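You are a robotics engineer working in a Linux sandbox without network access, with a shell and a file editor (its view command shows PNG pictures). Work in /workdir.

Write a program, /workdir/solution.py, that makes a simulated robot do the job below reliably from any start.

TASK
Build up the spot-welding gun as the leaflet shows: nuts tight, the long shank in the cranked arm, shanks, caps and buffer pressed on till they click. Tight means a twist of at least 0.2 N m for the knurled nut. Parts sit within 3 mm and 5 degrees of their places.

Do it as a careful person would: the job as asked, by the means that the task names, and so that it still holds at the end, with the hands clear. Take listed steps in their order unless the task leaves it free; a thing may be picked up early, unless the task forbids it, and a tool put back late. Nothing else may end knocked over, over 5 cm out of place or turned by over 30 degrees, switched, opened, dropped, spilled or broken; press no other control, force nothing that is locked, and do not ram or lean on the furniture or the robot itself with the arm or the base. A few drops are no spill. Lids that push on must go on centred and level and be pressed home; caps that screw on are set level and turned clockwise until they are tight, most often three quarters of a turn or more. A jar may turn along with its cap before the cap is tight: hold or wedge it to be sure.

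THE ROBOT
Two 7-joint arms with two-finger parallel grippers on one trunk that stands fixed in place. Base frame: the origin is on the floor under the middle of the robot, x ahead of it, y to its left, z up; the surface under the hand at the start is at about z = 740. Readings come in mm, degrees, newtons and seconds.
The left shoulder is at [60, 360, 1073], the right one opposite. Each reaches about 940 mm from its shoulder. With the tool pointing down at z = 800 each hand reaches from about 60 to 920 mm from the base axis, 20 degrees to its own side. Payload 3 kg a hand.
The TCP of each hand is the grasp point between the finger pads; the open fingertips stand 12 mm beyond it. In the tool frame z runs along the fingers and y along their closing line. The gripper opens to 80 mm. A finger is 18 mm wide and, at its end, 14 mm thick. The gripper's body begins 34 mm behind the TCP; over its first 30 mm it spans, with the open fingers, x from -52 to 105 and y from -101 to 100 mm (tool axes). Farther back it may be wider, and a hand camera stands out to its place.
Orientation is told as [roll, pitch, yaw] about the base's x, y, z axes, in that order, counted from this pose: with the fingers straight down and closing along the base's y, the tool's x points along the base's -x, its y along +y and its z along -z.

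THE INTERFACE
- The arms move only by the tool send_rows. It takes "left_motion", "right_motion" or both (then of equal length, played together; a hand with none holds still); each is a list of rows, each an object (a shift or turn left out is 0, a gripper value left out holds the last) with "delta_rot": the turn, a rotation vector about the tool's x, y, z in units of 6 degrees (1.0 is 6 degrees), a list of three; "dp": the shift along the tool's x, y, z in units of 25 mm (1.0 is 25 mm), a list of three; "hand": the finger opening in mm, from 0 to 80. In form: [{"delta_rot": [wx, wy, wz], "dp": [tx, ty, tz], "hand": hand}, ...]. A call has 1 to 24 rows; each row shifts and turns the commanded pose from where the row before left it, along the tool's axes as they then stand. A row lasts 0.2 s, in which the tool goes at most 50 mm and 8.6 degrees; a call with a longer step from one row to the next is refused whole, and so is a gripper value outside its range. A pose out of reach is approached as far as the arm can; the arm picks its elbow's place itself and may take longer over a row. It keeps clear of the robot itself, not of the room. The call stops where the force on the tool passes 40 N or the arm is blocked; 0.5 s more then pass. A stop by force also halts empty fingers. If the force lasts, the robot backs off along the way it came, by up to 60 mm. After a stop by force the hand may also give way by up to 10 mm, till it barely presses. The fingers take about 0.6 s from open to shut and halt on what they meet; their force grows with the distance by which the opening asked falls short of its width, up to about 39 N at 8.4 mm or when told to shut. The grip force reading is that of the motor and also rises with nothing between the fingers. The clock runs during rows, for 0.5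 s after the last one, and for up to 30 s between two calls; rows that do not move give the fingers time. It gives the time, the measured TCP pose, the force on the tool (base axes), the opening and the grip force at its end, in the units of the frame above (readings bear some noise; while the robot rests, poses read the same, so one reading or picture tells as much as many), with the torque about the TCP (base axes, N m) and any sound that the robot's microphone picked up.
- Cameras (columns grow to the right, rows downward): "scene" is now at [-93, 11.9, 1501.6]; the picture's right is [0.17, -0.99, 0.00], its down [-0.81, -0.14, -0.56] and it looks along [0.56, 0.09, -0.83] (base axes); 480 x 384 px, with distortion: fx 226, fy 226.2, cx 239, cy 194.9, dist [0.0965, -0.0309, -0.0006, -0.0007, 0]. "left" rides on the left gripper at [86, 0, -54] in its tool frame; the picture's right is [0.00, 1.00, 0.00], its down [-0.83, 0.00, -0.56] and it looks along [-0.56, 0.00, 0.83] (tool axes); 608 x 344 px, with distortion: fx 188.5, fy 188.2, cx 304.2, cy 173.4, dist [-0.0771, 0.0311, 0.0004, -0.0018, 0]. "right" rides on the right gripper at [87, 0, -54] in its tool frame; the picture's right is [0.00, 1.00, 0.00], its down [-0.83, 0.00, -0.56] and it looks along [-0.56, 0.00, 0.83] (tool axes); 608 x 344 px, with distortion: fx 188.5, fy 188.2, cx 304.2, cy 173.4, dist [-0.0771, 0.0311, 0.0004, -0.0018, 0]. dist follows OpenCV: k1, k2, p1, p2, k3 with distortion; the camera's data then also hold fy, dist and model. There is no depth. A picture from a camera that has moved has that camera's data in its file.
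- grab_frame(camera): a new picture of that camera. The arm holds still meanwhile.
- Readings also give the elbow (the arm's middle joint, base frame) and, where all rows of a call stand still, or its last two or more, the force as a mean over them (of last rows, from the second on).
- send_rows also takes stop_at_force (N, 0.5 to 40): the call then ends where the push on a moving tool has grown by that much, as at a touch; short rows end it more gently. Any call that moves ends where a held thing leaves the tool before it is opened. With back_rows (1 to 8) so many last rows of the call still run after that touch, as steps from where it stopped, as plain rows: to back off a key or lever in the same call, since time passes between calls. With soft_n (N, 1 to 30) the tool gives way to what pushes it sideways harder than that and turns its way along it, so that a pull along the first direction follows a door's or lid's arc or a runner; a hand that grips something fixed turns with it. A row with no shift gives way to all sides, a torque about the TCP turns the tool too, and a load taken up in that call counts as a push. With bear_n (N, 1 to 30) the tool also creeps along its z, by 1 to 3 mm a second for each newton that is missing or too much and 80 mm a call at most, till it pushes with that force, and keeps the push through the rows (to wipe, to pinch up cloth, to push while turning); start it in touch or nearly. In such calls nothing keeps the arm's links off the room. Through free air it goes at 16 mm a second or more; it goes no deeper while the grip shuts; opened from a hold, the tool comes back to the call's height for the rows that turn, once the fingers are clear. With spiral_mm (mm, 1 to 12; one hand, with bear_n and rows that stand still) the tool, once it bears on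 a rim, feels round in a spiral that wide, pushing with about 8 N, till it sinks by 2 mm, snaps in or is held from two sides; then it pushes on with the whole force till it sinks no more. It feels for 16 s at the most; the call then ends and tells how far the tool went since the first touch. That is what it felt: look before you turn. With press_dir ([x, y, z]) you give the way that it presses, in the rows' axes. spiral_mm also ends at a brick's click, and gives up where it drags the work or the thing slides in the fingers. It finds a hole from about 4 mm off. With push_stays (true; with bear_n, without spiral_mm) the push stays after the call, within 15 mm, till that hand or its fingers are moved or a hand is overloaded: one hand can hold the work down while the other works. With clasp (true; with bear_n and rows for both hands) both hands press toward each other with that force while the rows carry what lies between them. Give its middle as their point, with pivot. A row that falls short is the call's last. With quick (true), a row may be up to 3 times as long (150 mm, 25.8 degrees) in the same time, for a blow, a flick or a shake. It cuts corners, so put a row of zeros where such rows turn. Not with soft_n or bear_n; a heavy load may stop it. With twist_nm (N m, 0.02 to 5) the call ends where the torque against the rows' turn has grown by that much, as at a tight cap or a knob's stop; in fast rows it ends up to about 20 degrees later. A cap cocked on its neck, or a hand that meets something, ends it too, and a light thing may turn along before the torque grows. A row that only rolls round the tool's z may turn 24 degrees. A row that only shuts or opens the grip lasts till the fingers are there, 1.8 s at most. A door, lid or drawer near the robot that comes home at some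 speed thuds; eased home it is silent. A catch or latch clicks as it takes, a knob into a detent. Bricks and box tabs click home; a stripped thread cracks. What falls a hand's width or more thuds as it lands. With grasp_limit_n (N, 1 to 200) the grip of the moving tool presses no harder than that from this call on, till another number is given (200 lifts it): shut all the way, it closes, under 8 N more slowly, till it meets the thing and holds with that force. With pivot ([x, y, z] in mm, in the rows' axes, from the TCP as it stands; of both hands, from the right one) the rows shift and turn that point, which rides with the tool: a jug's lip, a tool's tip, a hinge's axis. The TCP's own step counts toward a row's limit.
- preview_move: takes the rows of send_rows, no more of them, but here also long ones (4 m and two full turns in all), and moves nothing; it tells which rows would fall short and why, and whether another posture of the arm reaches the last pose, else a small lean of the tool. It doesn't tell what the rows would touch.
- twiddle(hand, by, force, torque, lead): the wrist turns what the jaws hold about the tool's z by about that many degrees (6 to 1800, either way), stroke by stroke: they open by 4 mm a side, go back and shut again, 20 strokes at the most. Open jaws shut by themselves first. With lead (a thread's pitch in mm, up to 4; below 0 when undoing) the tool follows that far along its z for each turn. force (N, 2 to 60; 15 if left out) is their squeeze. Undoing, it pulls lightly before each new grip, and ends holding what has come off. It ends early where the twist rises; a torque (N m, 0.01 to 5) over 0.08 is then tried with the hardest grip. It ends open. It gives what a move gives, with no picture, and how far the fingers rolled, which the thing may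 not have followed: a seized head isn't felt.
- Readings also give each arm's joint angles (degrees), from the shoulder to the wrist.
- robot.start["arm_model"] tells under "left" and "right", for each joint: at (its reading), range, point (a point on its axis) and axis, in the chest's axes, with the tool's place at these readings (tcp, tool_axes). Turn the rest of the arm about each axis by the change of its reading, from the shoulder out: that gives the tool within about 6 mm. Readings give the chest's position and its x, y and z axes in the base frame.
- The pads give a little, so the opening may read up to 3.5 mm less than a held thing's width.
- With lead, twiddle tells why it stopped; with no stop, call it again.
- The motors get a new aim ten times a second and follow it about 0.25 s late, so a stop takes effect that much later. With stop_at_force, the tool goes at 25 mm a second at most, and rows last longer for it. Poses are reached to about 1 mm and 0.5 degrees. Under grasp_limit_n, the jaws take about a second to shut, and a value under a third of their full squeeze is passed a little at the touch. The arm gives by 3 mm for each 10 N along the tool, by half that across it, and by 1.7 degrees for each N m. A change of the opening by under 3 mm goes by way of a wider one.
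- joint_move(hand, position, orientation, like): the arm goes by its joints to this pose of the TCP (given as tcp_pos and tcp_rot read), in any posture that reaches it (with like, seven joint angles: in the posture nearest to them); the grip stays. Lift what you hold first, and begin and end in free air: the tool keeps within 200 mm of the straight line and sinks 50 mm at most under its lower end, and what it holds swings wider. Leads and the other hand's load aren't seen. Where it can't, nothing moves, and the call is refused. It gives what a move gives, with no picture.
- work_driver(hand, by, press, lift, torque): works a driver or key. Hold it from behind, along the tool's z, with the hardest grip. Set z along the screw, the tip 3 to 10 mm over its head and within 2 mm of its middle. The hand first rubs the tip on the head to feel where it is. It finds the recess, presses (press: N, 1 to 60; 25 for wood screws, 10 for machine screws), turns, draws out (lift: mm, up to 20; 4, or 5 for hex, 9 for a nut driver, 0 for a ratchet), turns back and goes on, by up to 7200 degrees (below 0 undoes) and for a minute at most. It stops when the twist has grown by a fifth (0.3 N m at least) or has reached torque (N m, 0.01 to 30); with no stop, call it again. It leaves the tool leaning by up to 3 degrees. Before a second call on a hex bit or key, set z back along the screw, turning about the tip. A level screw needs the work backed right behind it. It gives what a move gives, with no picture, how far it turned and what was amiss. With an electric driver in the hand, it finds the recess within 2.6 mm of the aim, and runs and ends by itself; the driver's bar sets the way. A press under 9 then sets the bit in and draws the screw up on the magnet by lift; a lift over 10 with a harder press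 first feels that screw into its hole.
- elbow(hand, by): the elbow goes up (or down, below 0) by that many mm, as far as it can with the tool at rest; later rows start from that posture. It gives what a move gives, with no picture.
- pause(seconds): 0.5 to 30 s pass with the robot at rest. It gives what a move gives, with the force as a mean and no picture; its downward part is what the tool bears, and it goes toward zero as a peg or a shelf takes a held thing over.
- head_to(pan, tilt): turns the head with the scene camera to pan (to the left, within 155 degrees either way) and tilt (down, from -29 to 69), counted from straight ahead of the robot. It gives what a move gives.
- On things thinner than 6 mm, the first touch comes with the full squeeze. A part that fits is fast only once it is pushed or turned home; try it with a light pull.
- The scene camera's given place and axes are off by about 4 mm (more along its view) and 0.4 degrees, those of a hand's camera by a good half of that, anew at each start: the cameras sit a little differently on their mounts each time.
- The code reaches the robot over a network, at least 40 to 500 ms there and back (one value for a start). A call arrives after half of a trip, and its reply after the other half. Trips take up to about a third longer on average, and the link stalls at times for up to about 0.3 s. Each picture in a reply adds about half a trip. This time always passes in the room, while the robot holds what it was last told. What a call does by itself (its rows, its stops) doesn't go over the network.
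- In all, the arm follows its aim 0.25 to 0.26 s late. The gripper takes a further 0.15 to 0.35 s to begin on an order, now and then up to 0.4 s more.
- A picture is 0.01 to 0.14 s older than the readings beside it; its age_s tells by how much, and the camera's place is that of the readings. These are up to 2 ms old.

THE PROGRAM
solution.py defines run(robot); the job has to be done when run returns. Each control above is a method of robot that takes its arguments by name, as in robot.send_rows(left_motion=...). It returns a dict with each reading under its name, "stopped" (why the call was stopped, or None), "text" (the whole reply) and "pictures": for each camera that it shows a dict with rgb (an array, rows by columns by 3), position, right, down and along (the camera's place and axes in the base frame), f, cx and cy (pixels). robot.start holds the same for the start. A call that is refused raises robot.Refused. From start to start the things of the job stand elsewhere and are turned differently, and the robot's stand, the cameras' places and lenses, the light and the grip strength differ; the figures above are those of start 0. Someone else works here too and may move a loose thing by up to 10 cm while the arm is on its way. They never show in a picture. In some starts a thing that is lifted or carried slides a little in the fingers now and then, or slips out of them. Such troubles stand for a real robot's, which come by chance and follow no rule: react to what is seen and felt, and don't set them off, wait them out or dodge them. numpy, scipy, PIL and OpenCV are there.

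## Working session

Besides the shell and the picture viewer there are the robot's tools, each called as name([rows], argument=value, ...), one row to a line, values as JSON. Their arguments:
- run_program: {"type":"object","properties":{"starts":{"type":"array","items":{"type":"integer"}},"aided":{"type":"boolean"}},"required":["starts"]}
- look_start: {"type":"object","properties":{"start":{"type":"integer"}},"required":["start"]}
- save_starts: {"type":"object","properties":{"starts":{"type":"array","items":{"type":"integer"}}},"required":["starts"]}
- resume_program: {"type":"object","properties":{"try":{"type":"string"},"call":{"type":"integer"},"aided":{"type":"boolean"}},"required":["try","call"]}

Start 0 reads:
clock: 0.0
left_tcp_pos: [633.4, 138.1, 1040.0]
left_tcp_rot: [0.0, 0.0, 0.0]
left_force: [-0.5, 0.4, 0.4]
left_moment: [-0.01, -0.02, 0.0]
left_finger_gap: 80.0
left_gripper_force: 0.1
left_joint angles: [16.6, 13.1, 4.9, 106.2, -1.3, 60.8, 22.0]
left_elbow: [205.0, 309.3, 1360.9]
right_tcp_pos: [449.7, -293.6, 1080.2]
right_tcp_rot: [0.0, 0.0, 0.0]
right_force: [-0.3, 0.7, 0.1]
right_moment: [0.05, 0.01, 0.0]
right_finger_gap: 80.1
right_gripper_force: 0.0
right_joint angles: [4.7, -27.3, 4.6, 144.8, 2.4, 62.5, 7.6]
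right_elbow: [-12.7, -360.0, 1391.7]
chest position: [-0.2, 0.0, 1072.9]
chest axes: [[1.0, 0.0004, 0.0], [-0.0004, 1.0, 0.0], [0.0, 0.0, 1.0]]
head pan, tilt: [9.5, 55.7]
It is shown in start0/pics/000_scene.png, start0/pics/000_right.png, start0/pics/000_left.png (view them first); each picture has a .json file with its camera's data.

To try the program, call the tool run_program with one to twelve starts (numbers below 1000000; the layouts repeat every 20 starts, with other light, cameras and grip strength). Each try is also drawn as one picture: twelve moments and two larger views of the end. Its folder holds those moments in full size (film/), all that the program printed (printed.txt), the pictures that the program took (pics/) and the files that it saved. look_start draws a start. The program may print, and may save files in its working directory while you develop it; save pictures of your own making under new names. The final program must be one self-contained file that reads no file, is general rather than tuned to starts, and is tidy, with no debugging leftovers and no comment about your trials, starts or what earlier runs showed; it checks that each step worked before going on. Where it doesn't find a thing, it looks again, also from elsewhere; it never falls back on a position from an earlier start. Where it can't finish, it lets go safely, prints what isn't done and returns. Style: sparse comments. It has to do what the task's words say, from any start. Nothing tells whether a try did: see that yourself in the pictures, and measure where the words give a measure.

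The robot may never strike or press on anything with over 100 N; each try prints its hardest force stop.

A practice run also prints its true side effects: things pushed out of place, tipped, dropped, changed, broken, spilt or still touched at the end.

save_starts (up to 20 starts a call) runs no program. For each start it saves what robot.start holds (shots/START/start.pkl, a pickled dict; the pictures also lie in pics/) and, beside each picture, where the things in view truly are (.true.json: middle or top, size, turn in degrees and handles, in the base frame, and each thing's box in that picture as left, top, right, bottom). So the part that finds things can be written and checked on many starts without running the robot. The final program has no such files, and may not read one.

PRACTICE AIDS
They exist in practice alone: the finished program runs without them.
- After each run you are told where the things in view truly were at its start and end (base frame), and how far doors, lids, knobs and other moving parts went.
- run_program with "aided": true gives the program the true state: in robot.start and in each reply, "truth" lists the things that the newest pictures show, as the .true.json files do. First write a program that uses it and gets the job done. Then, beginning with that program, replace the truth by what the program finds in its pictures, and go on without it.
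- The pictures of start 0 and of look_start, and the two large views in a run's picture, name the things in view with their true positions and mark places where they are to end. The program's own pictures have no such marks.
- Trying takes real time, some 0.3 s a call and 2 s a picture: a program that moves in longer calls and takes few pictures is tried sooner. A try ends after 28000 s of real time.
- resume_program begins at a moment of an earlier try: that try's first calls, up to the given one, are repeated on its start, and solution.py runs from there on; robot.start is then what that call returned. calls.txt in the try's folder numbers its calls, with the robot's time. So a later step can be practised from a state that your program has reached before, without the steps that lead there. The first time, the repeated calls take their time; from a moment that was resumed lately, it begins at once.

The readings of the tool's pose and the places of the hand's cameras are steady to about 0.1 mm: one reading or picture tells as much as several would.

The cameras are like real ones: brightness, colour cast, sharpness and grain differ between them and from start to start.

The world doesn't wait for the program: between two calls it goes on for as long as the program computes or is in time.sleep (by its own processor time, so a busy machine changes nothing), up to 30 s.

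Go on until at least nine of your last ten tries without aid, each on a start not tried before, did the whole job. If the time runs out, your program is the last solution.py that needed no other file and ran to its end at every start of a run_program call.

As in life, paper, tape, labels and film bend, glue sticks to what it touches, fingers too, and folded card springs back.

```bash
cd /workdir; ls -laR . | head -60; for f in start0/pics/*.json; do echo $f; cat $f; echo; done
```

```text
.:
total 16
drwxr-xr-x  4 agent agent 4096 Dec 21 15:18 .
drwxr-xr-x 22 root  root  4096 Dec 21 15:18 ..
drwxr-xr-x  2 agent agent 4096 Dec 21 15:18 pics
drwxr-xr-x  3 agent agent 4096 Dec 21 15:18 start0

./pics:
total 8
drwxr-xr-x 2 agent agent 4096 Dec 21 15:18 .
drwxr-xr-x 4 agent agent 4096 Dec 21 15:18 ..

./start0:
total 12
drwxr-xr-x 3 agent agent 4096 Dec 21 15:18 .
drwxr-xr-x 4 agent agent 4096 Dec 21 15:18 ..
drwxr-xr-x 2 agent agent 4096 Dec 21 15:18 pics

./start0/pics:
total 820
drwxr-xr-x 2 agent agent   4096 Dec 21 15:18 .
drwxr-xr-x 3 agent agent   4096 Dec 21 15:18 ..
-rw-r--r-- 1 agent agent    271 Jan  1  1970 000_left.json
-rw-r--r-- 1 agent agent 268218 Jan  1  1970 000_left.png
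-rw-r--r-- 1 agent agent    273 Jan  1  1970 000_right.json
-rw-r--r-- 1 agent agent 281719 Jan  1  1970 000_right.png
-rw-r--r-- 1 agent agent    272 Jan  1  1970 000_scene.json
-rw-r--r-- 1 agent agent 263764 Jan  1  1970 000_scene.png
start0/pics/000_left.json
{"position": [547.7, 137.3, 1094.4], "right": [-0.0008, 1.0, 0.0005], "down": [0.8275, 0.0004, 0.5615], "along": [0.5615, 0.001, -0.8275], "f": 188.5, "cx": 304.2, "cy": 173.4, "fy": 188.2, "dist": [-0.0771, 0.0311, 0.0004, -0.0018, 0], "model": "radial", "age_s": 0.049}
start0/pics/000_right.json
{"position": [362.8, -293.4, 1134.6], "right": [-0.0007, 1.0, 0.0008], "down": [0.8273, 0.0001, 0.5618], "along": [0.5618, 0.0011, -0.8273], "f": 188.5, "cx": 304.2, "cy": 173.4, "fy": 188.2, "dist": [-0.0771, 0.0311, 0.0004, -0.0018, 0], "model": "radial", "age_s": 0.041}
start0/pics/000_scene.json
{"position": [-93.0, 11.9, 1501.6], "right": [0.166, -0.9861, 0.0], "down": [-0.815, -0.1372, -0.563], "along": [0.5552, 0.0934, -0.8265], "f": 226.0, "cx": 239.0, "cy": 194.9, "fy": 226.2, "dist": [0.0965, -0.0309, -0.0006, -0.0007, 0], "model": "radial", "age_s": 0.029}
```

View /workdir/start0/pics/000_scene.png

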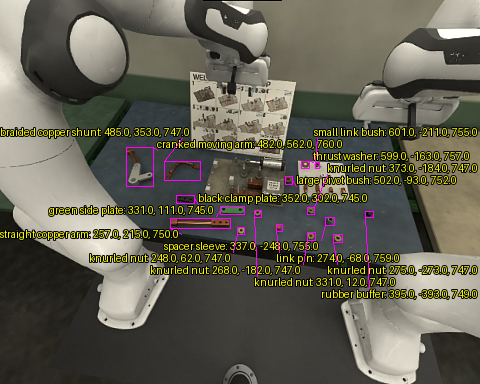

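View /workdir/start0/pics/000_right.png

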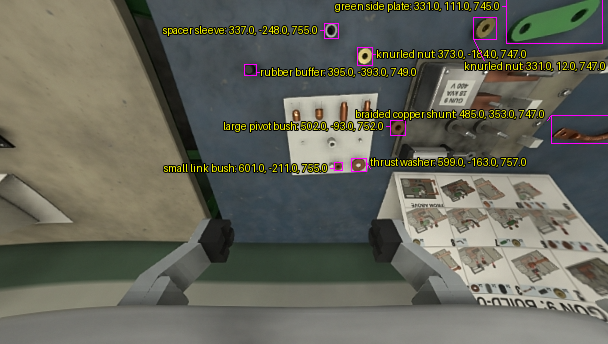

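View /workdir/start0/pics/000_left.png

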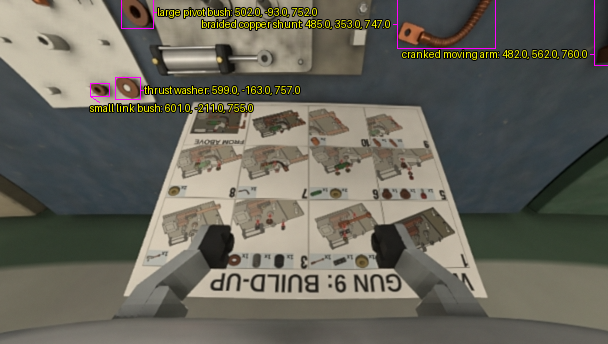

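save_starts(starts=[0,1,2,3,4,5,6,7,8,9,10,11,12,13,14,15,16,17,18,19])

```text
shots/0: start.pkl, pics/000_scene.true.json, pics/000_right.true.json, pics/000_left.true.json
shots/1: start.pkl, pics/000_scene.true.json, pics/000_right.true.json, pics/000_left.true.json
shots/2: start.pkl, pics/000_scene.true.json, pics/000_right.true.json, pics/000_left.true.json
shots/3: start.pkl, pics/000_scene.true.json, pics/000_right.true.json, pics/000_left.true.json
shots/4: start.pkl, pics/000_scene.true.json, pics/000_right.true.json, pics/000_left.true.json
shots/5: start.pkl, pics/000_scene.true.json, pics/000_right.true.json, pics/000_left.true.json
shots/6: start.pkl, pics/000_scene.true.json, pics/000_right.true.json, pics/000_left.true.json
shots/7: start.pkl, pics/000_scene.true.json, pics/000_right.true.json, pics/000_left.true.json
shots/8: start.pkl, pics/000_scene.true.json, pics/000_right.true.json, pics/000_left.true.json
shots/9: start.pkl, pics/000_scene.true.json, pics/000_right.true.json, pics/000_left.true.json
shots/10: start.pkl, pics/000_scene.true.json, pics/000_right.true.json, pics/000_left.true.json
shots/11: start.pkl, pics/000_scene.true.json, pics/000_right.true.json, pics/000_left.true.json
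shots/12: start.pkl, pics/000_scene.true.json, pics/000_right.true.json, pics/000_left.true.json
shots/13: start.pkl, pics/000_scene.true.json, pics/000_right.true.json, pics/000_left.true.json
shots/14: start.pkl, pics/000_scene.true.json, pics/000_right.true.json, pics/000_left.true.json
shots/15: start.pkl, pics/000_scene.true.json, pics/000_right.true.json, pics/000_left.true.json
shots/16: start.pkl, pics/000_scene.true.json, pics/000_right.true.json, pics/000_left.true.json
shots/17: start.pkl, pics/000_scene.true.json, pics/000_right.true.json, pics/000_left.true.json
shots/18: start.pkl, pics/000_scene.true.json, pics/000_right.true.json, pics/000_left.true.json
shots/19: start.pkl, pics/000_scene.true.json, pics/000_right.true.json, pics/000_left.true.json
```

```bash
cd /workdir; nproc; free -g; python3 -V; python3 -c "import cv2, scipy, numpy, PIL; print(cv2.__version__, scipy.__version__, numpy.__version__, PIL.__version__)"; pip list 2>/dev/null
```

```text
2
               total        used        free      shared  buff/cache   available
Mem:               3           0           3           0           0           3
Swap:              0           0           0
Python 3.13.15
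4.12.0 1.16.1 2.3.5 12.3.0
```

```bash
cd /workdir; ls -R shots/0; for c in scene right left; do echo == $c; cat shots/0/pics/000_$c.true.json; echo; done; python3 -c "
import pickle
d=pickle.load(open('shots/0/start.pkl','rb'))
for k,v in d.items():
    if k=='pictures':
        for c,p in v.items(): print(c,{a:(b if a!='rgb' else b.shape) for a,b in p.items()})
    else: print(k,repr(v))
"
```

```text
shots/0:
pics
start.pkl

shots/0/pics:
000_left.json
000_left.png
000_left.true.json
000_right.json
000_right.png
000_right.true.json
000_scene.json
000_scene.png
000_scene.true.json
== scene
{"time_s": 0.0, "things": [{"name": "straight copper arm", "centre": [257.0, 215.0, 750.0], "size": [214.0, 24.0, 20.0], "yaw": -83.0, "tilt": 0, "foot_top_z": [740.0, 760.0], "box": [170, 218, 230, 228]}, {"name": "black clamp plate", "centre": [352.0, 302.0, 745.0], "size": [66.0, 24.0, 10.0], "yaw": -92.0, "tilt": 0, "foot_top_z": [740.0, 750.0], "box": [176, 195, 194, 203]}, {"name": "thrust washer", "centre": [599.0, -163.0, 757.0], "size": [34.0, 32.0, 5.0], "yaw": -87.0, "tilt": 0, "foot_top_z": [755.0, 760.0], "box": [301, 161, 309, 168]}, {"name": "cranked moving arm", "centre": [482.0, 562.0, 760.0], "size": [208.0, 94.0, 40.0], "yaw": -139.0, "tilt": 0, "foot_top_z": [740.0, 780.0], "box": [126, 147, 153, 186]}, {"name": "large pivot bush", "centre": [502.0, -93.0, 752.0], "size": [30.0, 29.0, 24.0], "yaw": -97.0, "tilt": 0, "foot_top_z": [740.0, 764.0], "box": [285, 176, 292, 184]}, {"name": "spacer sleeve", "centre": [337.0, -248.0, 755.0], "size": [20.0, 20.0, 30.0], "yaw": -38.0, "tilt": 0, "foot_top_z": [740.0, 770.0], "box": [325, 217, 334, 225]}, {"name": "green side plate", "centre": [331.0, 111.0, 745.0], "size": [96.0, 32.0, 10.0], "yaw": -83.0, "tilt": 0, "foot_top_z":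 [740.0, 750.0], "box": [220, 206, 244, 214]}, {"name": "small link bush", "centre": [601.0, -211.0, 755.0], "size": [20.0, 19.0, 14.0], "yaw": 175.0, "tilt": 0, "foot_top_z": [748.0, 762.0], "box": [315, 162, 319, 168]}, {"name": "link pin", "centre": [274.0, -68.0, 759.0], "size": [18.0, 18.0, 38.0], "yaw": 153.0, "tilt": 0, "foot_top_z": [740.0, 778.0], "box": [276, 224, 282, 231]}, {"name": "braided copper shunt", "centre": [485.0, 353.0, 747.0], "size": [121.0, 109.0, 19.0], "yaw": 166.0, "tilt": 0, "foot_top_z": [737.0, 757.0], "box": [164, 161, 200, 180]}, {"name": "knurled nut", "centre": [248.0, 62.0, 747.0], "size": [26.0, 25.0, 15.0], "yaw": 168.0, "tilt": 0, "foot_top_z": [740.0, 755.0], "box": [237, 227, 244, 234]}, {"name": "knurled nut", "centre": [275.0, -273.0, 747.0], "size": [26.0, 25.0, 15.0], "yaw": 76.0, "tilt": 0, "foot_top_z": [740.0, 755.0], "box": [333, 234, 342, 242]}, {"name": "knurled nut", "centre": [268.0, -182.0, 747.0], "size": [26.0, 25.0, 15.0], "yaw": 166.0, "tilt": 0, "foot_top_z": [740.0, 755.0], "box": [307, 232, 315, 240]}, {"name": "knurled nut", "centre": [373.0, -184.0, 747.0], "size": [26.0, 25.0, 15.0], "yaw": 78.0, "tilt": 0, "foot_top_z": [740.0, 755.0], "box": [307, 207, 314, 214]}, {"name": "knurled nut", "centre": [331.0, 12.0, 747.0], "size": [26.0, 25.0, 15.0], "yaw": 138.0, "tilt": 0, "foot_top_z": [740.0, 755.0], "box": [254, 210, 261, 217]}, {"name": "rubber buffer", "centre": [395.0, -393.0, 749.0], "size": [18.0, 18.0, 19.0], "yaw": 71.0, "tilt": 0, "foot_top_z": [740.0, 759.0], "box": [365, 211, 373, 217]}]}
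== right
{"time_s": 0.0, "things": [{"name": "straight copper arm", "centre": [257.0, 215.0, 750.0], "size": [214.0, 24.0, 20.0], "yaw": -83.0, "tilt": 0, "foot_top_z": [740.0, 760.0]}, {"name": "black clamp plate", "centre": [352.0, 302.0, 745.0], "size": [66.0, 24.0, 10.0], "yaw": -92.0, "tilt": 0, "foot_top_z": [740.0, 750.0]}, {"name": "thrust washer", "centre": [599.0, -163.0, 757.0], "size": [34.0, 32.0, 5.0], "yaw": -87.0, "tilt": 0, "foot_top_z": [755.0, 760.0], "box": [351, 158, 366, 171]}, {"name": "cranked moving arm", "centre": [482.0, 562.0, 760.0], "size": [208.0, 94.0, 40.0], "yaw": -139.0, "tilt": 0, "foot_top_z": [740.0, 780.0]}, {"name": "large pivot bush", "centre": [502.0, -93.0, 752.0], "size": [30.0, 29.0, 24.0], "yaw": -97.0, "tilt": 0, "foot_top_z": [740.0, 764.0], "box": [390, 120, 405, 135]}, {"name": "spacer sleeve", "centre": [337.0, -248.0, 755.0], "size": [20.0, 20.0, 30.0], "yaw": -38.0, "tilt": 0, "foot_top_z": [740.0, 770.0], "box": [324, 23, 338, 38]}, {"name": "green side plate", "centre": [331.0, 111.0, 745.0], "size": [96.0, 32.0, 10.0], "yaw": -83.0, "tilt": 0, "foot_top_z": [740.0, 750.0], "box": [506, -3, 602, 43]}, {"name": "small link bush", "centre": [601.0, -211.0, 755.0], "size": [20.0, 19.0, 14.0], "yaw": 175.0, "tilt": 0, "foot_top_z": [748.0, 762.0], "box": [334, 162, 342, 170]}, {"name": "link pin", "centre": [274.0, -68.0, 759.0], "size": [18.0, 18.0, 38.0], "yaw": 153.0, "tilt": 0, "foot_top_z": [740.0, 778.0]}, {"name": "braided copper shunt", "centre": [485.0, 353.0, 747.0], "size": [121.0, 109.0, 19.0], "yaw": 166.0, "tilt": 0, "foot_top_z": [737.0, 757.0], "box": [551, 115, 641, 143]}, {"name": "knurled nut", "centre": [248.0, 62.0, 747.0], "size": [26.0, 25.0, 15.0], "yaw": 168.0, "tilt": 0, "foot_top_z": [740.0, 755.0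]}, {"name": "knurled nut", "centre": [275.0, -273.0, 747.0], "size": [26.0, 25.0, 15.0], "yaw": 76.0, "tilt": 0, "foot_top_z": [740.0, 755.0]}, {"name": "knurled nut", "centre": [268.0, -182.0, 747.0], "size": [26.0, 25.0, 15.0], "yaw": 166.0, "tilt": 0, "foot_top_z": [740.0, 755.0]}, {"name": "knurled nut", "centre": [373.0, -184.0, 747.0], "size": [26.0, 25.0, 15.0], "yaw": 78.0, "tilt": 0, "foot_top_z": [740.0, 755.0], "box": [357, 47, 372, 65]}, {"name": "knurled nut", "centre": [331.0, 12.0, 747.0], "size": [26.0, 25.0, 15.0], "yaw": 138.0, "tilt": 0, "foot_top_z": [740.0, 755.0], "box": [473, 17, 496, 39]}, {"name": "rubber buffer", "centre": [395.0, -393.0, 749.0], "size": [18.0, 18.0, 19.0], "yaw": 71.0, "tilt": 0, "foot_top_z": [740.0, 759.0], "box": [244, 64, 256, 75]}]}
== left
{"time_s": 0.0, "things": [{"name": "straight copper arm", "centre": [257.0, 215.0, 750.0], "size": [214.0, 24.0, 20.0], "yaw": -83.0, "tilt": 0, "foot_top_z": [740.0, 760.0]}, {"name": "black clamp plate", "centre": [352.0, 302.0, 745.0], "size": [66.0, 24.0, 10.0], "yaw": -92.0, "tilt": 0, "foot_top_z": [740.0, 750.0]}, {"name": "thrust washer", "centre": [599.0, -163.0, 757.0], "size": [34.0, 32.0, 5.0], "yaw": -87.0, "tilt": 0, "foot_top_z": [755.0, 760.0], "box": [115, 77, 140, 99]}, {"name": "cranked moving arm", "centre": [482.0, 562.0, 760.0], "size": [208.0, 94.0, 40.0], "yaw": -139.0, "tilt": 0, "foot_top_z": [740.0, 780.0], "box": [594, -40, 679, 65]}, {"name": "large pivot bush", "centre": [502.0, -93.0, 752.0], "size": [30.0, 29.0, 24.0], "yaw": -97.0, "tilt": 0, "foot_top_z": [740.0, 764.0], "box": [121, -4, 153, 28]}, {"name": "spacer sleeve", "centre": [337.0, -248.0, 755.0], "size": [20.0, 20.0, 30.0], "yaw": -38.0, "tilt": 0, "foot_top_z": [740.0, 770.0]}, {"name": "green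 side plate", "centre": [331.0, 111.0, 745.0], "size": [96.0, 32.0, 10.0], "yaw": -83.0, "tilt": 0, "foot_top_z": [740.0, 750.0]}, {"name": "small link bush", "centre": [601.0, -211.0, 755.0], "size": [20.0, 19.0, 14.0], "yaw": 175.0, "tilt": 0, "foot_top_z": [748.0, 762.0], "box": [90, 83, 109, 96]}, {"name": "link pin", "centre": [274.0, -68.0, 759.0], "size": [18.0, 18.0, 38.0], "yaw": 153.0, "tilt": 0, "foot_top_z": [740.0, 778.0]}, {"name": "braided copper shunt", "centre": [485.0, 353.0, 747.0], "size": [121.0, 109.0, 19.0], "yaw": 166.0, "tilt": 0, "foot_top_z": [737.0, 757.0], "box": [397, -4, 495, 48]}, {"name": "knurled nut", "centre": [248.0, 62.0, 747.0], "size": [26.0, 25.0, 15.0], "yaw": 168.0, "tilt": 0, "foot_top_z": [740.0, 755.0]}, {"name": "knurled nut", "centre": [275.0, -273.0, 747.0], "size": [26.0, 25.0, 15.0], "yaw": 76.0, "tilt": 0, "foot_top_z": [740.0, 755.0]}, {"name": "knurled nut", "centre": [268.0, -182.0, 747.0], "size": [26.0, 25.0, 15.0], "yaw": 166.0, "tilt": 0, "foot_top_z": [740.0, 755.0]}, {"name": "knurled nut", "centre": [373.0, -184.0, 747.0], "size": [26.0, 25.0, 15.0], "yaw": 78.0, "tilt": 0, "foot_top_z": [740.0, 755.0]}, {"name": "knurled nut", "centre": [331.0, 12.0, 747.0], "size": [26.0, 25.0, 15.0], "yaw": 138.0, "tilt": 0, "foot_top_z": [740.0, 755.0]}, {"name": "rubber buffer", "centre": [395.0, -393.0, 749.0], "size": [18.0, 18.0, 19.0], "yaw": 71.0, "tilt": 0, "foot_top_z": [740.0, 759.0]}]}
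stopped None
text 'clock: 0.0\nleft_tcp_pos: [633.4, 138.1, 1040.0]\nleft_tcp_rot: [0.0, 0.0, 0.0]\nleft_force: [-0.5, 0.4, 0.4]\nleft_moment: [-0.01, -0.02, 0.0]\nleft_finger_gap: 80.0\nleft_gripper_force: 0.1\nleft_joint angles: [16.6, 13.1, 4.9, 106.2, -1.3, 60.8, 22.0]\nleft_elbow: [205.0, 309.3, 1360.9]\nright_tcp_pos: [449.7, -293.6, 1080.2]\nright_tcp_rot: [0.0, 0.0, 0.0]\nright_force: [-0.3, 0.7, 0.1]\nright_moment: [0.05, 0.01, 0.0]\nright_finger_gap: 80.1\nright_gripper_force: 0.0\nright_joint angles: [4.7, -27.3, 4.6, 144.8, 2.4, 62.5, 7.6]\nright_elbow: [-12.7, -360.0, 1391.7]\nchest position: [-0.2, 0.0, 1072.9]\nchest axes: [[1.0, 0.0004, 0.0], [-0.0004, 1.0, 0.0], [0.0, 0.0, 1.0]]\nhead pan, tilt: [9.5, 55.7]'
clock 0.0
left_tcp_pos [633.4, 138.1, 1040.0]
left_tcp_rot [0.0, 0.0, 0.0]
left_force [-0.5, 0.4, 0.4]
left_moment [-0.01, -0.02, 0.0]
left_finger_gap 80.0
left_gripper_force 0.1
left_joint angles [16.6, 13.1, 4.9, 106.2, -1.3, 60.8, 22.0]
left_elbow [205.0, 309.3, 1360.9]
right_tcp_pos [449.7, -293.6, 1080.2]
right_tcp_rot [0.0, 0.0, 0.0]
right_force [-0.3, 0.7, 0.1]
right_moment [0.05, 0.01, 0.0]
right_finger_gap 80.1
right_gripper_force 0.0
right_joint angles [4.7, -27.3, 4.6, 144.8, 2.4, 62.5, 7.6]
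right_elbow [-12.7, -360.0, 1391.7]
chest position [-0.2, 0.0, 1072.9]
chest axes [[1.0, 0.0004, 0.0], [-0.0004, 1.0, 0.0], [0.0, 0.0, 1.0]]
head pan, tilt [9.5, 55.7]
scene {'position': array([ -93. ,   11.9, 1501.6]), 'right': array([ 0.166 , -0.9861,  0.    ]), 'down': array([-0.815 , -0.1372, -0.563 ]), 'along': array([ 0.5552,  0.0934, -0.8265]), 'f': 226.0, 'cx': 239.0, 'cy': 194.9, 'fy': 226.2, 'dist': array([ 0.0965, -0.0309, -0.0006, -0.0007,  0.    ]), 'model': 'radial', 'age_s': 0.029, 'rgb': (384, 480, 3)}
right {'position': array([ 362.8, -293.4, 1134.6]), 'right': array([-7.e-04,  1.e+00,  8.e-04]), 'down': array([8.273e-01, 1.000e-04, 5.618e-01]), 'along': array([ 0.5618,  0.0011, -0.8273]), 'f': 188.5, 'cx': 304.2, 'cy': 173.4, 'fy': 188.2, 'dist': array([-0.0771,  0.0311,  0.0004, -0.0018,  0.    ]), 'model': 'radial', 'age_s': 0.041, 'rgb': (344, 608, 3)}
left {'position': array([ 547.7,  137.3, 1094.4]), 'right': array([-8.e-04,  1.e+00,  5.e-04]), 'down': array([8.275e-01, 4.000e-04, 5.615e-01]), 'along': array([ 0.5615,  0.001 , -0.8275]), 'f': 188.5, 'cx': 304.2, 'cy': 173.4, 'fy': 188.2, 'dist': array([-0.0771,  0.0311,  0.0004, -0.0018,  0.    ]), 'model': 'radial', 'age_s': 0.049, 'rgb': (344, 608, 3)}
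arm_model {'left': {'at': [16.6, 13.05, 4.92, 106.21, -1.27, 60.79, 22.05], 'range': [[-164.0, 164.0], [-99.0, 99.0], [-164.0, 164.0], [6.0, 174.0], [-164.0, 164.0], [-33.0, 179.0], [-209.0, 119.0]], 'point': [[60.0, 360.0, 0.0], [60.0, 360.0, 0.0], [128.4, 339.6, 307.8], [203.1, 309.9, 289.3], [551.8, 170.9, 173.9], [551.8, 170.9, 173.9], [633.4, 137.9, 66.9]], 'axis': [[0.0, 0.0, -1.0], [0.2858, 0.9583, 0.0], [-0.2164, 0.0645, -0.9742], [0.3648, 0.9309, -0.0194], [-0.8091, 0.3273, 0.488], [0.375, 0.927, 0.0], [0.0, 0.0, 1.0]], 'slides': [False, False, False, False, False, False, False], 'tcp': [633.4, 137.9, -33.1], 'tool_axes': [[-1.0, -0.0004, 0.0], [-0.0004, 1.0, 0.0], [0.0, 0.0, -1.0]]}, 'right': {'at': [4.66, -27.34, 4.6, 144.79, 2.38, 62.5, 7.63], 'range': [[-164.0, 164.0], [-99.0, 99.0], [-164.0, 164.0], [6.0, 174.0], [-164.0, 164.0], [-33.0, 179.0], [-209.0, 119.0]], 'point': [[60.0, -360.0, 0.0], [60.0, -360.0, 0.0], [-84.7, -371.8, 280.7], [-12.4, -359.3, 318.5], [362.5, -305.5, 214.2], [362.5, -305.5, 214.2], [449.7, -293.7, 107.2]], 'axis': [[0.0, 0.0, 1.0], [-0.0812, 0.9967, 0.0], [-0.4578, -0.0373, 0.8883], [-0.152, 0.9877, -0.0369], [0.8791, 0.1181, -0.4618], [-0.1331, 0.9911, 0.0], [0.0, 0.0, -1.0]], 'slides': [False, False, False, False, False, False, False], 'tcp': [449.7, -293.7, 7.2], 'tool_axes': [[-1.0, -0.0003, 0.0], [-0.0003, 1.0, 0.0], [0.0, 0.0, -1.0]]}}
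```

```bash
cd /workdir; mkdir -p v; cat > up.py <<'E'
import sys,cv2
def up(src,dst,s=3,box=None):
    im=cv2.imread(src)
    if box: im=im[box[1]:box[3],box[0]:box[2]]
    cv2.imwrite(dst,cv2.resize(im,None,fx=s,fy=s,interpolation=cv2.INTER_CUBIC))
if __name__=='__main__':
    a=sys.argv
    up(a[1],a[2],float(a[3]),[int(x) for x in a[4:8]] or None)
E
python3 up.py shots/0/pics/000_scene.png v/a.png 4 100 50 400 280; python3 up.py shots/0/pics/000_right.png v/b.png 4 230 0 608 344; python3 up.py shots/0/pics/000_left.png v/c.png 3
```

```text
(no output)
```

View /workdir/v/a.png

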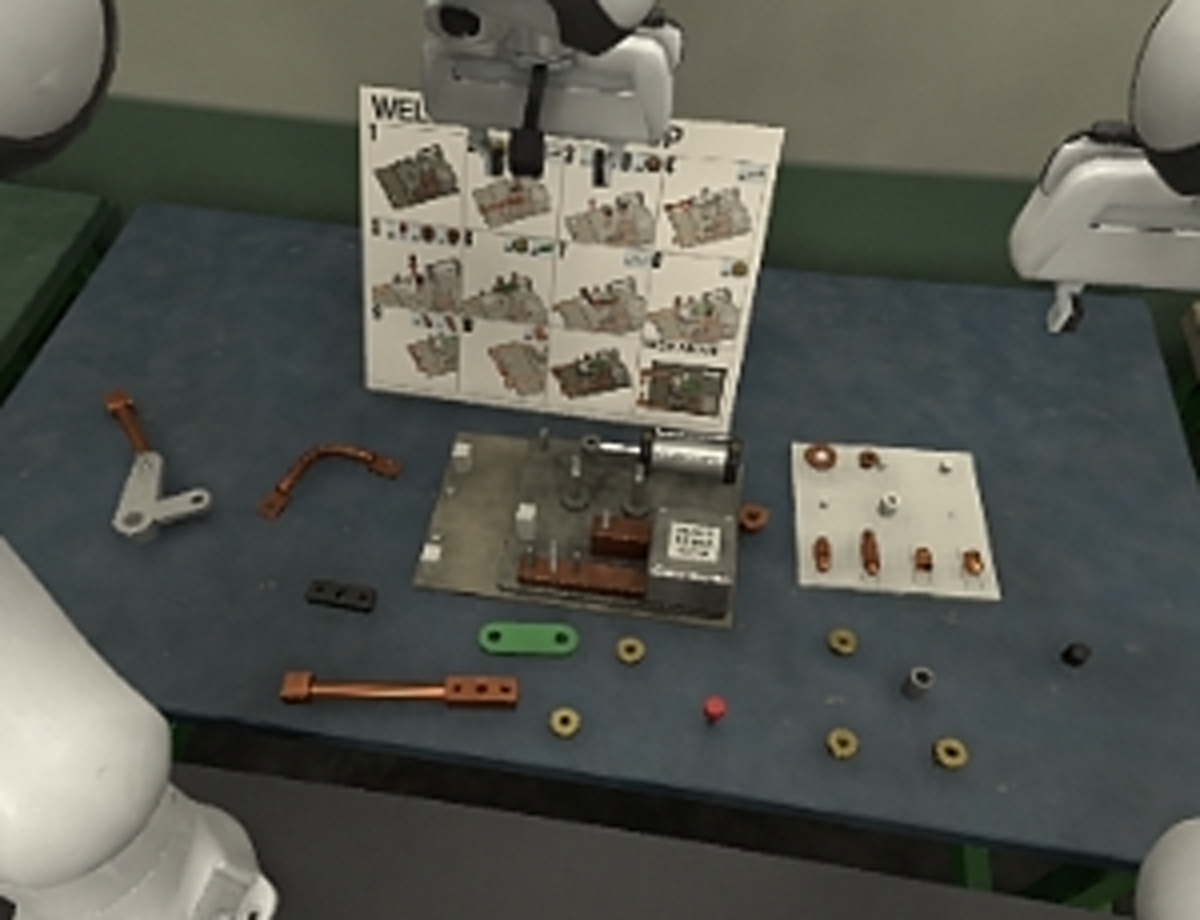

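View /workdir/v/b.png

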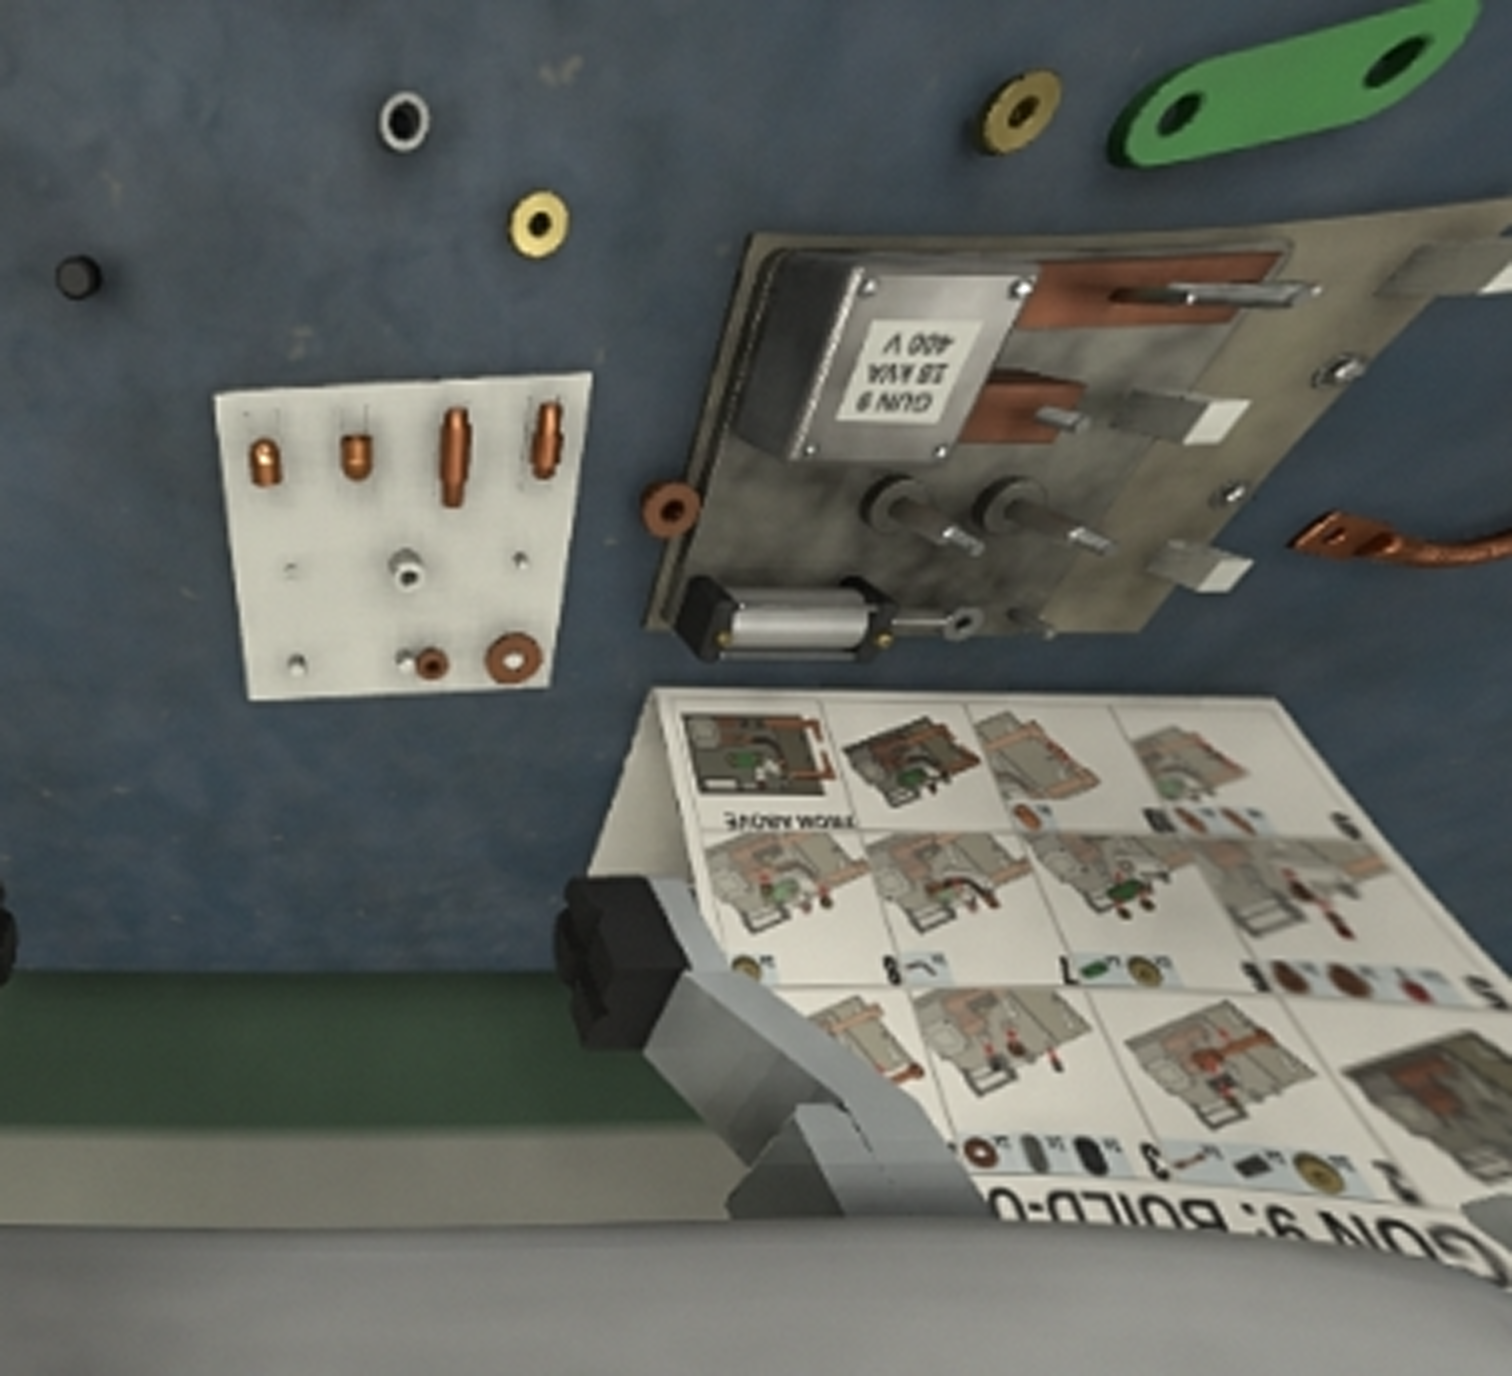

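```bash
cd /workdir; cat > m.py <<'E'
import cv2,numpy as np,sys
for k in range(2):
    ims=[]
    for s in range(k*10,k*10+10):
        im=cv2.imread(f'shots/{s}/pics/000_scene.png')[60:290,80:420]
        im=cv2.resize(im,None,fx=1.9,fy=1.9,interpolation=cv2.INTER_CUBIC)
        cv2.putText(im,str(s),(5,25),0,1,(0,255,255),2)
        ims.append(im)
    ims+= [np.zeros_like(ims[0])]*2
    cv2.imwrite(f'v/m{k}.png',np.vstack([np.hstack(ims[i*3:i*3+3]) for i in range(4)]))
E
python3 m.py; python3 - <<'E'
import json,pickle
for s in range(20):
    t=json.load(open(f'/workdir/shots/{s}/pics/000_scene.true.json'))['things']
    d=pickle.load(open(f'/workdir/shots/{s}/start.pkl','rb'))
    print(s,d['left_tcp_pos'],d['right_tcp_pos'],d['head pan, tilt'],d['chest position'],len(t))
    print('   ',' '.join(f"{x['name'].split()[-1][:5]}({x['centre'][0]:.0f},{x['centre'][1]:.0f},{x['foot_top_z'][0]:.0f},{x['yaw']:.0f}{',T%d'%x['tilt'] if x['tilt'] else ''})" for x in t))
E
```

```text
0 [633.4, 138.1, 1040.0] [449.7, -293.6, 1080.2] [9.5, 55.7] [-0.2, 0.0, 1072.9] 16
    arm(257,215,740,-83) plate(352,302,740,-92) washe(599,-163,755,-87) arm(482,562,740,-139) bush(502,-93,740,-97) sleev(337,-248,740,-38) plate(331,111,740,-83) bush(601,-211,748,175) pin(274,-68,740,153) shunt(485,353,737,166) nut(248,62,740,168) nut(275,-273,740,76) nut(268,-182,740,166) nut(373,-184,740,78) nut(331,12,740,138) buffe(395,-393,740,71)
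1 [502.3, 261.6, 1060.0] [604.1, -198.5, 1052.9] [17.1, 52.4] [0.0, 0.1, 1073.2] 16
    arm(437,269,740,106) plate(456,475,740,37) washe(677,-60,755,-90) arm(493,580,740,0) bush(759,15,740,16) sleev(456,-291,740,46) plate(472,34,740,11) bush(391,21,740,131) pin(435,86,740,-134) shunt(751,553,737,-119) nut(384,106,740,-116) nut(667,-277,740,83) nut(445,-79,740,-11) nut(432,-189,740,17) nut(461,130,740,-95) buffe(397,-118,740,-56)
2 [546.7, 196.8, 1023.4] [511.4, -357.8, 1036.7] [5.7, 54.3] [0.1, 0.0, 1073.1] 16
    arm(321,68,740,-87) plate(582,233,740,-15) washe(577,-210,755,-90) arm(368,361,740,85) bush(685,145,740,-149,T180) sleev(356,-400,740,-60) plate(376,70,740,-94) bush(646,-293,740,70) pin(660,-77,740,-95) shunt(599,348,737,33) nut(305,-84,740,-106) nut(306,-355,740,-144) nut(331,-292,740,178) nut(309,-234,740,156) nut(381,-17,740,-179) buffe(649,-197,740,18)
3 [589.8, 234.6, 1058.3] [470.9, -265.5, 1036.3] [16.6, 54.2] [0.0, -0.1, 1073.0] 16
    arm(293,279,740,-89) plate(383,362,740,-99) washe(577,-110,755,-90) arm(352,530,740,-119) bush(646,-196,740,-144,T180) sleev(495,-62,740,-81) plate(529,373,740,-63) bush(301,-163,740,-175) pin(495,-268,748,-175) shunt(619,523,737,-124) nut(349,-140,740,-13) nut(315,78,740,55) nut(344,-6,740,167) nut(328,-237,740,45) nut(665,-255,740,-162) buffe(681,-172,740,-99)
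4 [604.2, 172.3, 1094.6] [482.3, -260.3, 1044.9] [12.9, 59.2] [-0.0, 0.0, 1072.9] 16
    arm(299,212,740,-92) plate(420,267,740,142) washe(491,-181,755,-82) arm(313,497,740,-96) bush(654,-156,740,127) sleev(676,-77,740,48) plate(298,19,740,9) bush(299,-293,740,-46) pin(359,101,740,-176) shunt(472,542,737,1) nut(361,-118,740,87) nut(286,-346,740,13) nut(291,-199,740,124) nut(311,-36,740,179) nut(489,-118,740,12) buffe(753,-166,740,8)
5 [597.3, 315.5, 1075.4] [596.3, -170.6, 1119.2] [16.4, 55.7] [0.0, -0.1, 1073.0] 16
    arm(312,297,740,-87) plate(566,428,740,-170) washe(588,-87,755,-90) arm(334,539,740,-93) bush(526,3,734,-180,T73) sleev(505,-85,748,13) plate(443,403,740,83) pin(303,-147,740,124) shunt(489,579,737,30) nut(391,212,740,131) nut(480,-293,740,108) nut(313,-33,740,12) nut(391,-30,740,65) nut(384,-294,740,-146) buffe(659,-114,740,148) shank(459,-81,747,90,T90)
6 [523.6, 159.2, 1110.7] [636.2, -214.4, 1119.7] [16.2, 55.3] [0.1, 0.1, 1072.9] 16
    arm(300,228,740,-96) plate(383,280,740,-63) washe(585,-170,755,-89) arm(448,595,740,-48) bush(331,-271,740,169) sleev(352,-93,740,178) plate(374,134,740,-86) bush(666,-217,740,68) pin(639,50,740,82) shunt(438,393,737,7) nut(281,-40,740,-98) nut(719,-199,740,124) nut(325,52,740,-29) nut(347,-22,740,-64) nut(324,-171,740,-152) buffe(573,-110,740,-127)
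7 [608.3, 304.1, 1046.7] [499.6, -179.1, 1068.8] [11.0, 42.7] [0.0, -0.0, 1073.0] 16
    arm(560,295,740,-90) plate(571,138,740,11) washe(788,-34,755,-91) arm(569,600,740,-90) bush(515,-240,740,-55) sleev(862,146,736,-82,T90) plate(725,468,740,-62) bush(848,-8,740,-132) pin(835,39,740,131) shunt(782,697,737,-154) nut(589,4,740,-76) nut(652,34,740,-75) nut(580,-175,740,11) nut(897,-89,740,107) nut(593,-111,740,-168) buffe(559,-58,740,-44)
8 [535.1, 266.5, 1037.4] [537.4, -167.9, 1071.7] [14.2, 50.6] [0.1, -0.1, 1072.8] 16
    arm(401,304,740,-89) plate(669,623,740,-73) washe(654,-77,755,-97) arm(471,569,740,-107) bush(647,2,730,140,T73) sleev(787,-98,740,-18) plate(475,233,740,-90) bush(550,-208,748,97) pin(633,-136,748,-120) shunt(654,463,737,-31) nut(482,137,740,177) nut(442,-45,740,-64) nut(433,-138,740,6) nut(389,-159,740,-82) nut(401,-266,740,177) buffe(827,-58,740,-145)
9 [661.5, 168.3, 1065.5] [475.8, -236.2, 1022.2] [8.3, 54.5] [0.0, 0.3, 1073.0] 16
    arm(323,161,740,-85) plate(548,312,740,-59) washe(580,-133,755,-85) arm(349,406,740,81) bush(360,-317,740,8) sleev(544,-298,748,-143) plate(387,95,740,-88) bush(584,-250,747,88,T6) pin(304,-152,740,21) shunt(528,475,737,-129) nut(461,281,740,-81) nut(316,-79,740,51) nut(363,5,740,12) nut(666,-164,740,-30) nut(660,-356,740,-158) buffe(495,-377,740,172)
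10 [452.2, 276.3, 1099.1] [609.2, -180.7, 1056.0] [12.0, 50.5] [0.1, 0.0, 1073.1] 16
    arm(428,391,740,-79) plate(428,187,740,100) washe(677,-10,755,-90) arm(515,678,740,-109) bush(740,-124,740,125) sleev(506,72,740,-171) plate(493,163,740,107) bush(738,41,740,-176) pin(449,-87,740,-11) shunt(688,442,737,-172) nut(561,419,740,-19) nut(466,-219,740,104) nut(549,51,740,-118) nut(458,76,740,-117) nut(410,12,740,-79) buffe(398,-109,740,-118)
11 [467.9, 250.3, 1040.1] [604.1, -250.0, 1075.5] [12.7, 57.2] [0.1, 0.0, 1073.1] 16
    arm(263,243,740,-91) plate(311,254,740,85) washe(509,-115,755,-91) arm(286,478,740,-87) bush(348,-29,740,173) sleev(468,-223,748,-19) plate(298,38,740,-11) bush(523,-312,740,-23) pin(547,-55,740,-147) shunt(463,459,737,106) nut(313,-187,740,-97) nut(246,-87,740,-91) nut(280,-29,740,-98) nut(383,-323,740,121) nut(275,-131,740,176) buffe(568,-348,740,-102)
12 [640.2, 47.8, 1050.1] [425.9, -343.2, 1111.5] [7.4, 52.1] [0.0, -0.0, 1073.0] 16
    arm(412,138,740,-97) plate(619,340,740,-162) washe(627,-110,755,-90) arm(454,498,740,-104) bush(569,-341,740,-64) sleev(419,-47,740,126) plate(458,314,740,36) bush(441,-334,740,105) pin(460,-389,740,40) shunt(659,493,737,8) nut(371,293,740,18) nut(727,-48,740,32) nut(390,-127,740,-179) nut(345,-205,740,-35) nut(428,-223,740,66) buffe(572,-65,740,-39)
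13 [408.8, 37.0, 1086.1] [576.5, -366.9, 1081.5] [5.2, 49.1] [0.2, 0.1, 1073.0] 16
    arm(426,187,740,-89) plate(526,272,740,-118) washe(677,-160,755,-90) arm(538,429,740,-91) bush(758,-300,740,-93) sleev(459,-394,740,89) plate(481,79,740,-90) bush(461,-116,740,-83) pin(724,-385,740,-146) shunt(690,338,737,-156) nut(476,-71,740,-125) nut(403,4,740,-154) nut(466,-232,740,171) nut(557,-391,740,67) nut(458,-181,740,174) buffe(775,-106,740,179)
14 [526.7, 281.2, 1030.2] [653.8, -213.6, 1103.6] [20.2, 55.6] [-0.2, -0.1, 1072.9] 16
    arm(258,267,740,-88) plate(407,431,740,-135) washe(527,-60,755,-90) arm(309,668,740,-101) bush(600,-261,740,75) sleev(274,-117,740,179) plate(329,96,740,58) bush(324,-115,740,-130) pin(412,9,740,42) shunt(626,569,737,167) nut(333,207,740,163) nut(281,-3,740,-5) nut(330,3,740,176) nut(291,-275,740,29) nut(344,-310,740,42) buffe(260,-172,740,90)
15 [540.1, 5.4, 1031.9] [385.1, -362.8, 1058.2] [3.6, 54.1] [-0.2, 0.1, 1073.1] 16
    arm(367,122,740,-105) plate(497,288,740,63) washe(577,-210,755,-90) arm(351,428,740,-94) bush(572,-152,740,-90) sleev(332,-349,740,9) plate(588,261,740,127) bush(729,-190,740,121) pin(371,-172,740,154) shunt(608,482,737,65) nut(363,-77,740,-52) nut(275,-119,740,54) nut(339,-436,740,-106) nut(287,12,740,-149) nut(368,-276,740,-50) buffe(705,-395,740,-135)
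16 [605.0, 213.9, 1044.2] [472.5, -309.5, 1059.7] [10.8, 52.8] [0.1, 0.0, 1073.1] 16
    arm(353,210,740,-93) plate(704,446,740,61) washe(636,-163,755,-91) arm(420,429,740,24) bush(343,-109,740,-164) sleev(703,-96,740,136) plate(423,149,740,-104) bush(415,55,740,17) pin(407,0,740,-34) shunt(632,300,737,-150) nut(557,-101,740,89) nut(349,-22,740,133) nut(418,-322,740,-93) nut(378,-238,740,-107) nut(736,-241,740,13) buffe(721,-313,740,-158)
17 [544.4, 113.7, 1048.9] [614.4, -332.6, 1057.0] [13.3, 53.8] [0.1, 0.2, 1073.0] 16
    arm(317,240,740,-82) plate(626,361,740,-69) washe(589,-112,755,-89) arm(339,499,740,-35) bush(381,-161,740,113) sleev(311,-168,740,-21) plate(532,365,740,-118) bush(331,-4,740,28) pin(617,-358,740,-148) shunt(576,511,737,-140) nut(357,-77,740,154) nut(352,40,740,-95) nut(519,-50,740,56) nut(666,62,740,5) nut(406,-314,740,-160) buffe(542,-208,748,-116)
18 [485.3, 175.1, 1049.1] [597.3, -338.9, 1067.2] [12.4, 51.9] [0.0, 0.1, 1073.1] 16
    arm(372,230,740,-90) plate(620,397,740,-63) washe(627,-110,755,-90) arm(400,498,740,-101) bush(438,-258,740,106) sleev(377,6,740,169) plate(421,171,740,-96) bush(679,-309,740,54) pin(520,-303,740,9) shunt(644,648,737,60) nut(359,-75,740,-160) nut(726,-32,740,129) nut(375,70,740,-38) nut(464,73,739,12,T7) nut(384,-273,740,-91) buffe(669,-201,737,-92,T87)
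19 [625.2, 136.9, 1102.4] [405.4, -315.2, 1021.9] [6.9, 49.3] [-0.1, -0.0, 1072.9] 16
    arm(410,194,740,-88) plate(529,284,740,-2) washe(678,-154,755,-98) arm(451,466,740,-109) bush(420,-341,740,-176) sleev(746,-113,740,-157) plate(474,102,740,-97) bush(617,-291,748,59) pin(543,-375,740,-30) shunt(676,398,737,78) nut(462,213,740,-32) nut(465,-98,740,40) nut(470,-48,740,101) nut(595,-399,740,-89) nut(464,-252,740,-132) buffe(707,-349,740,-178)
```

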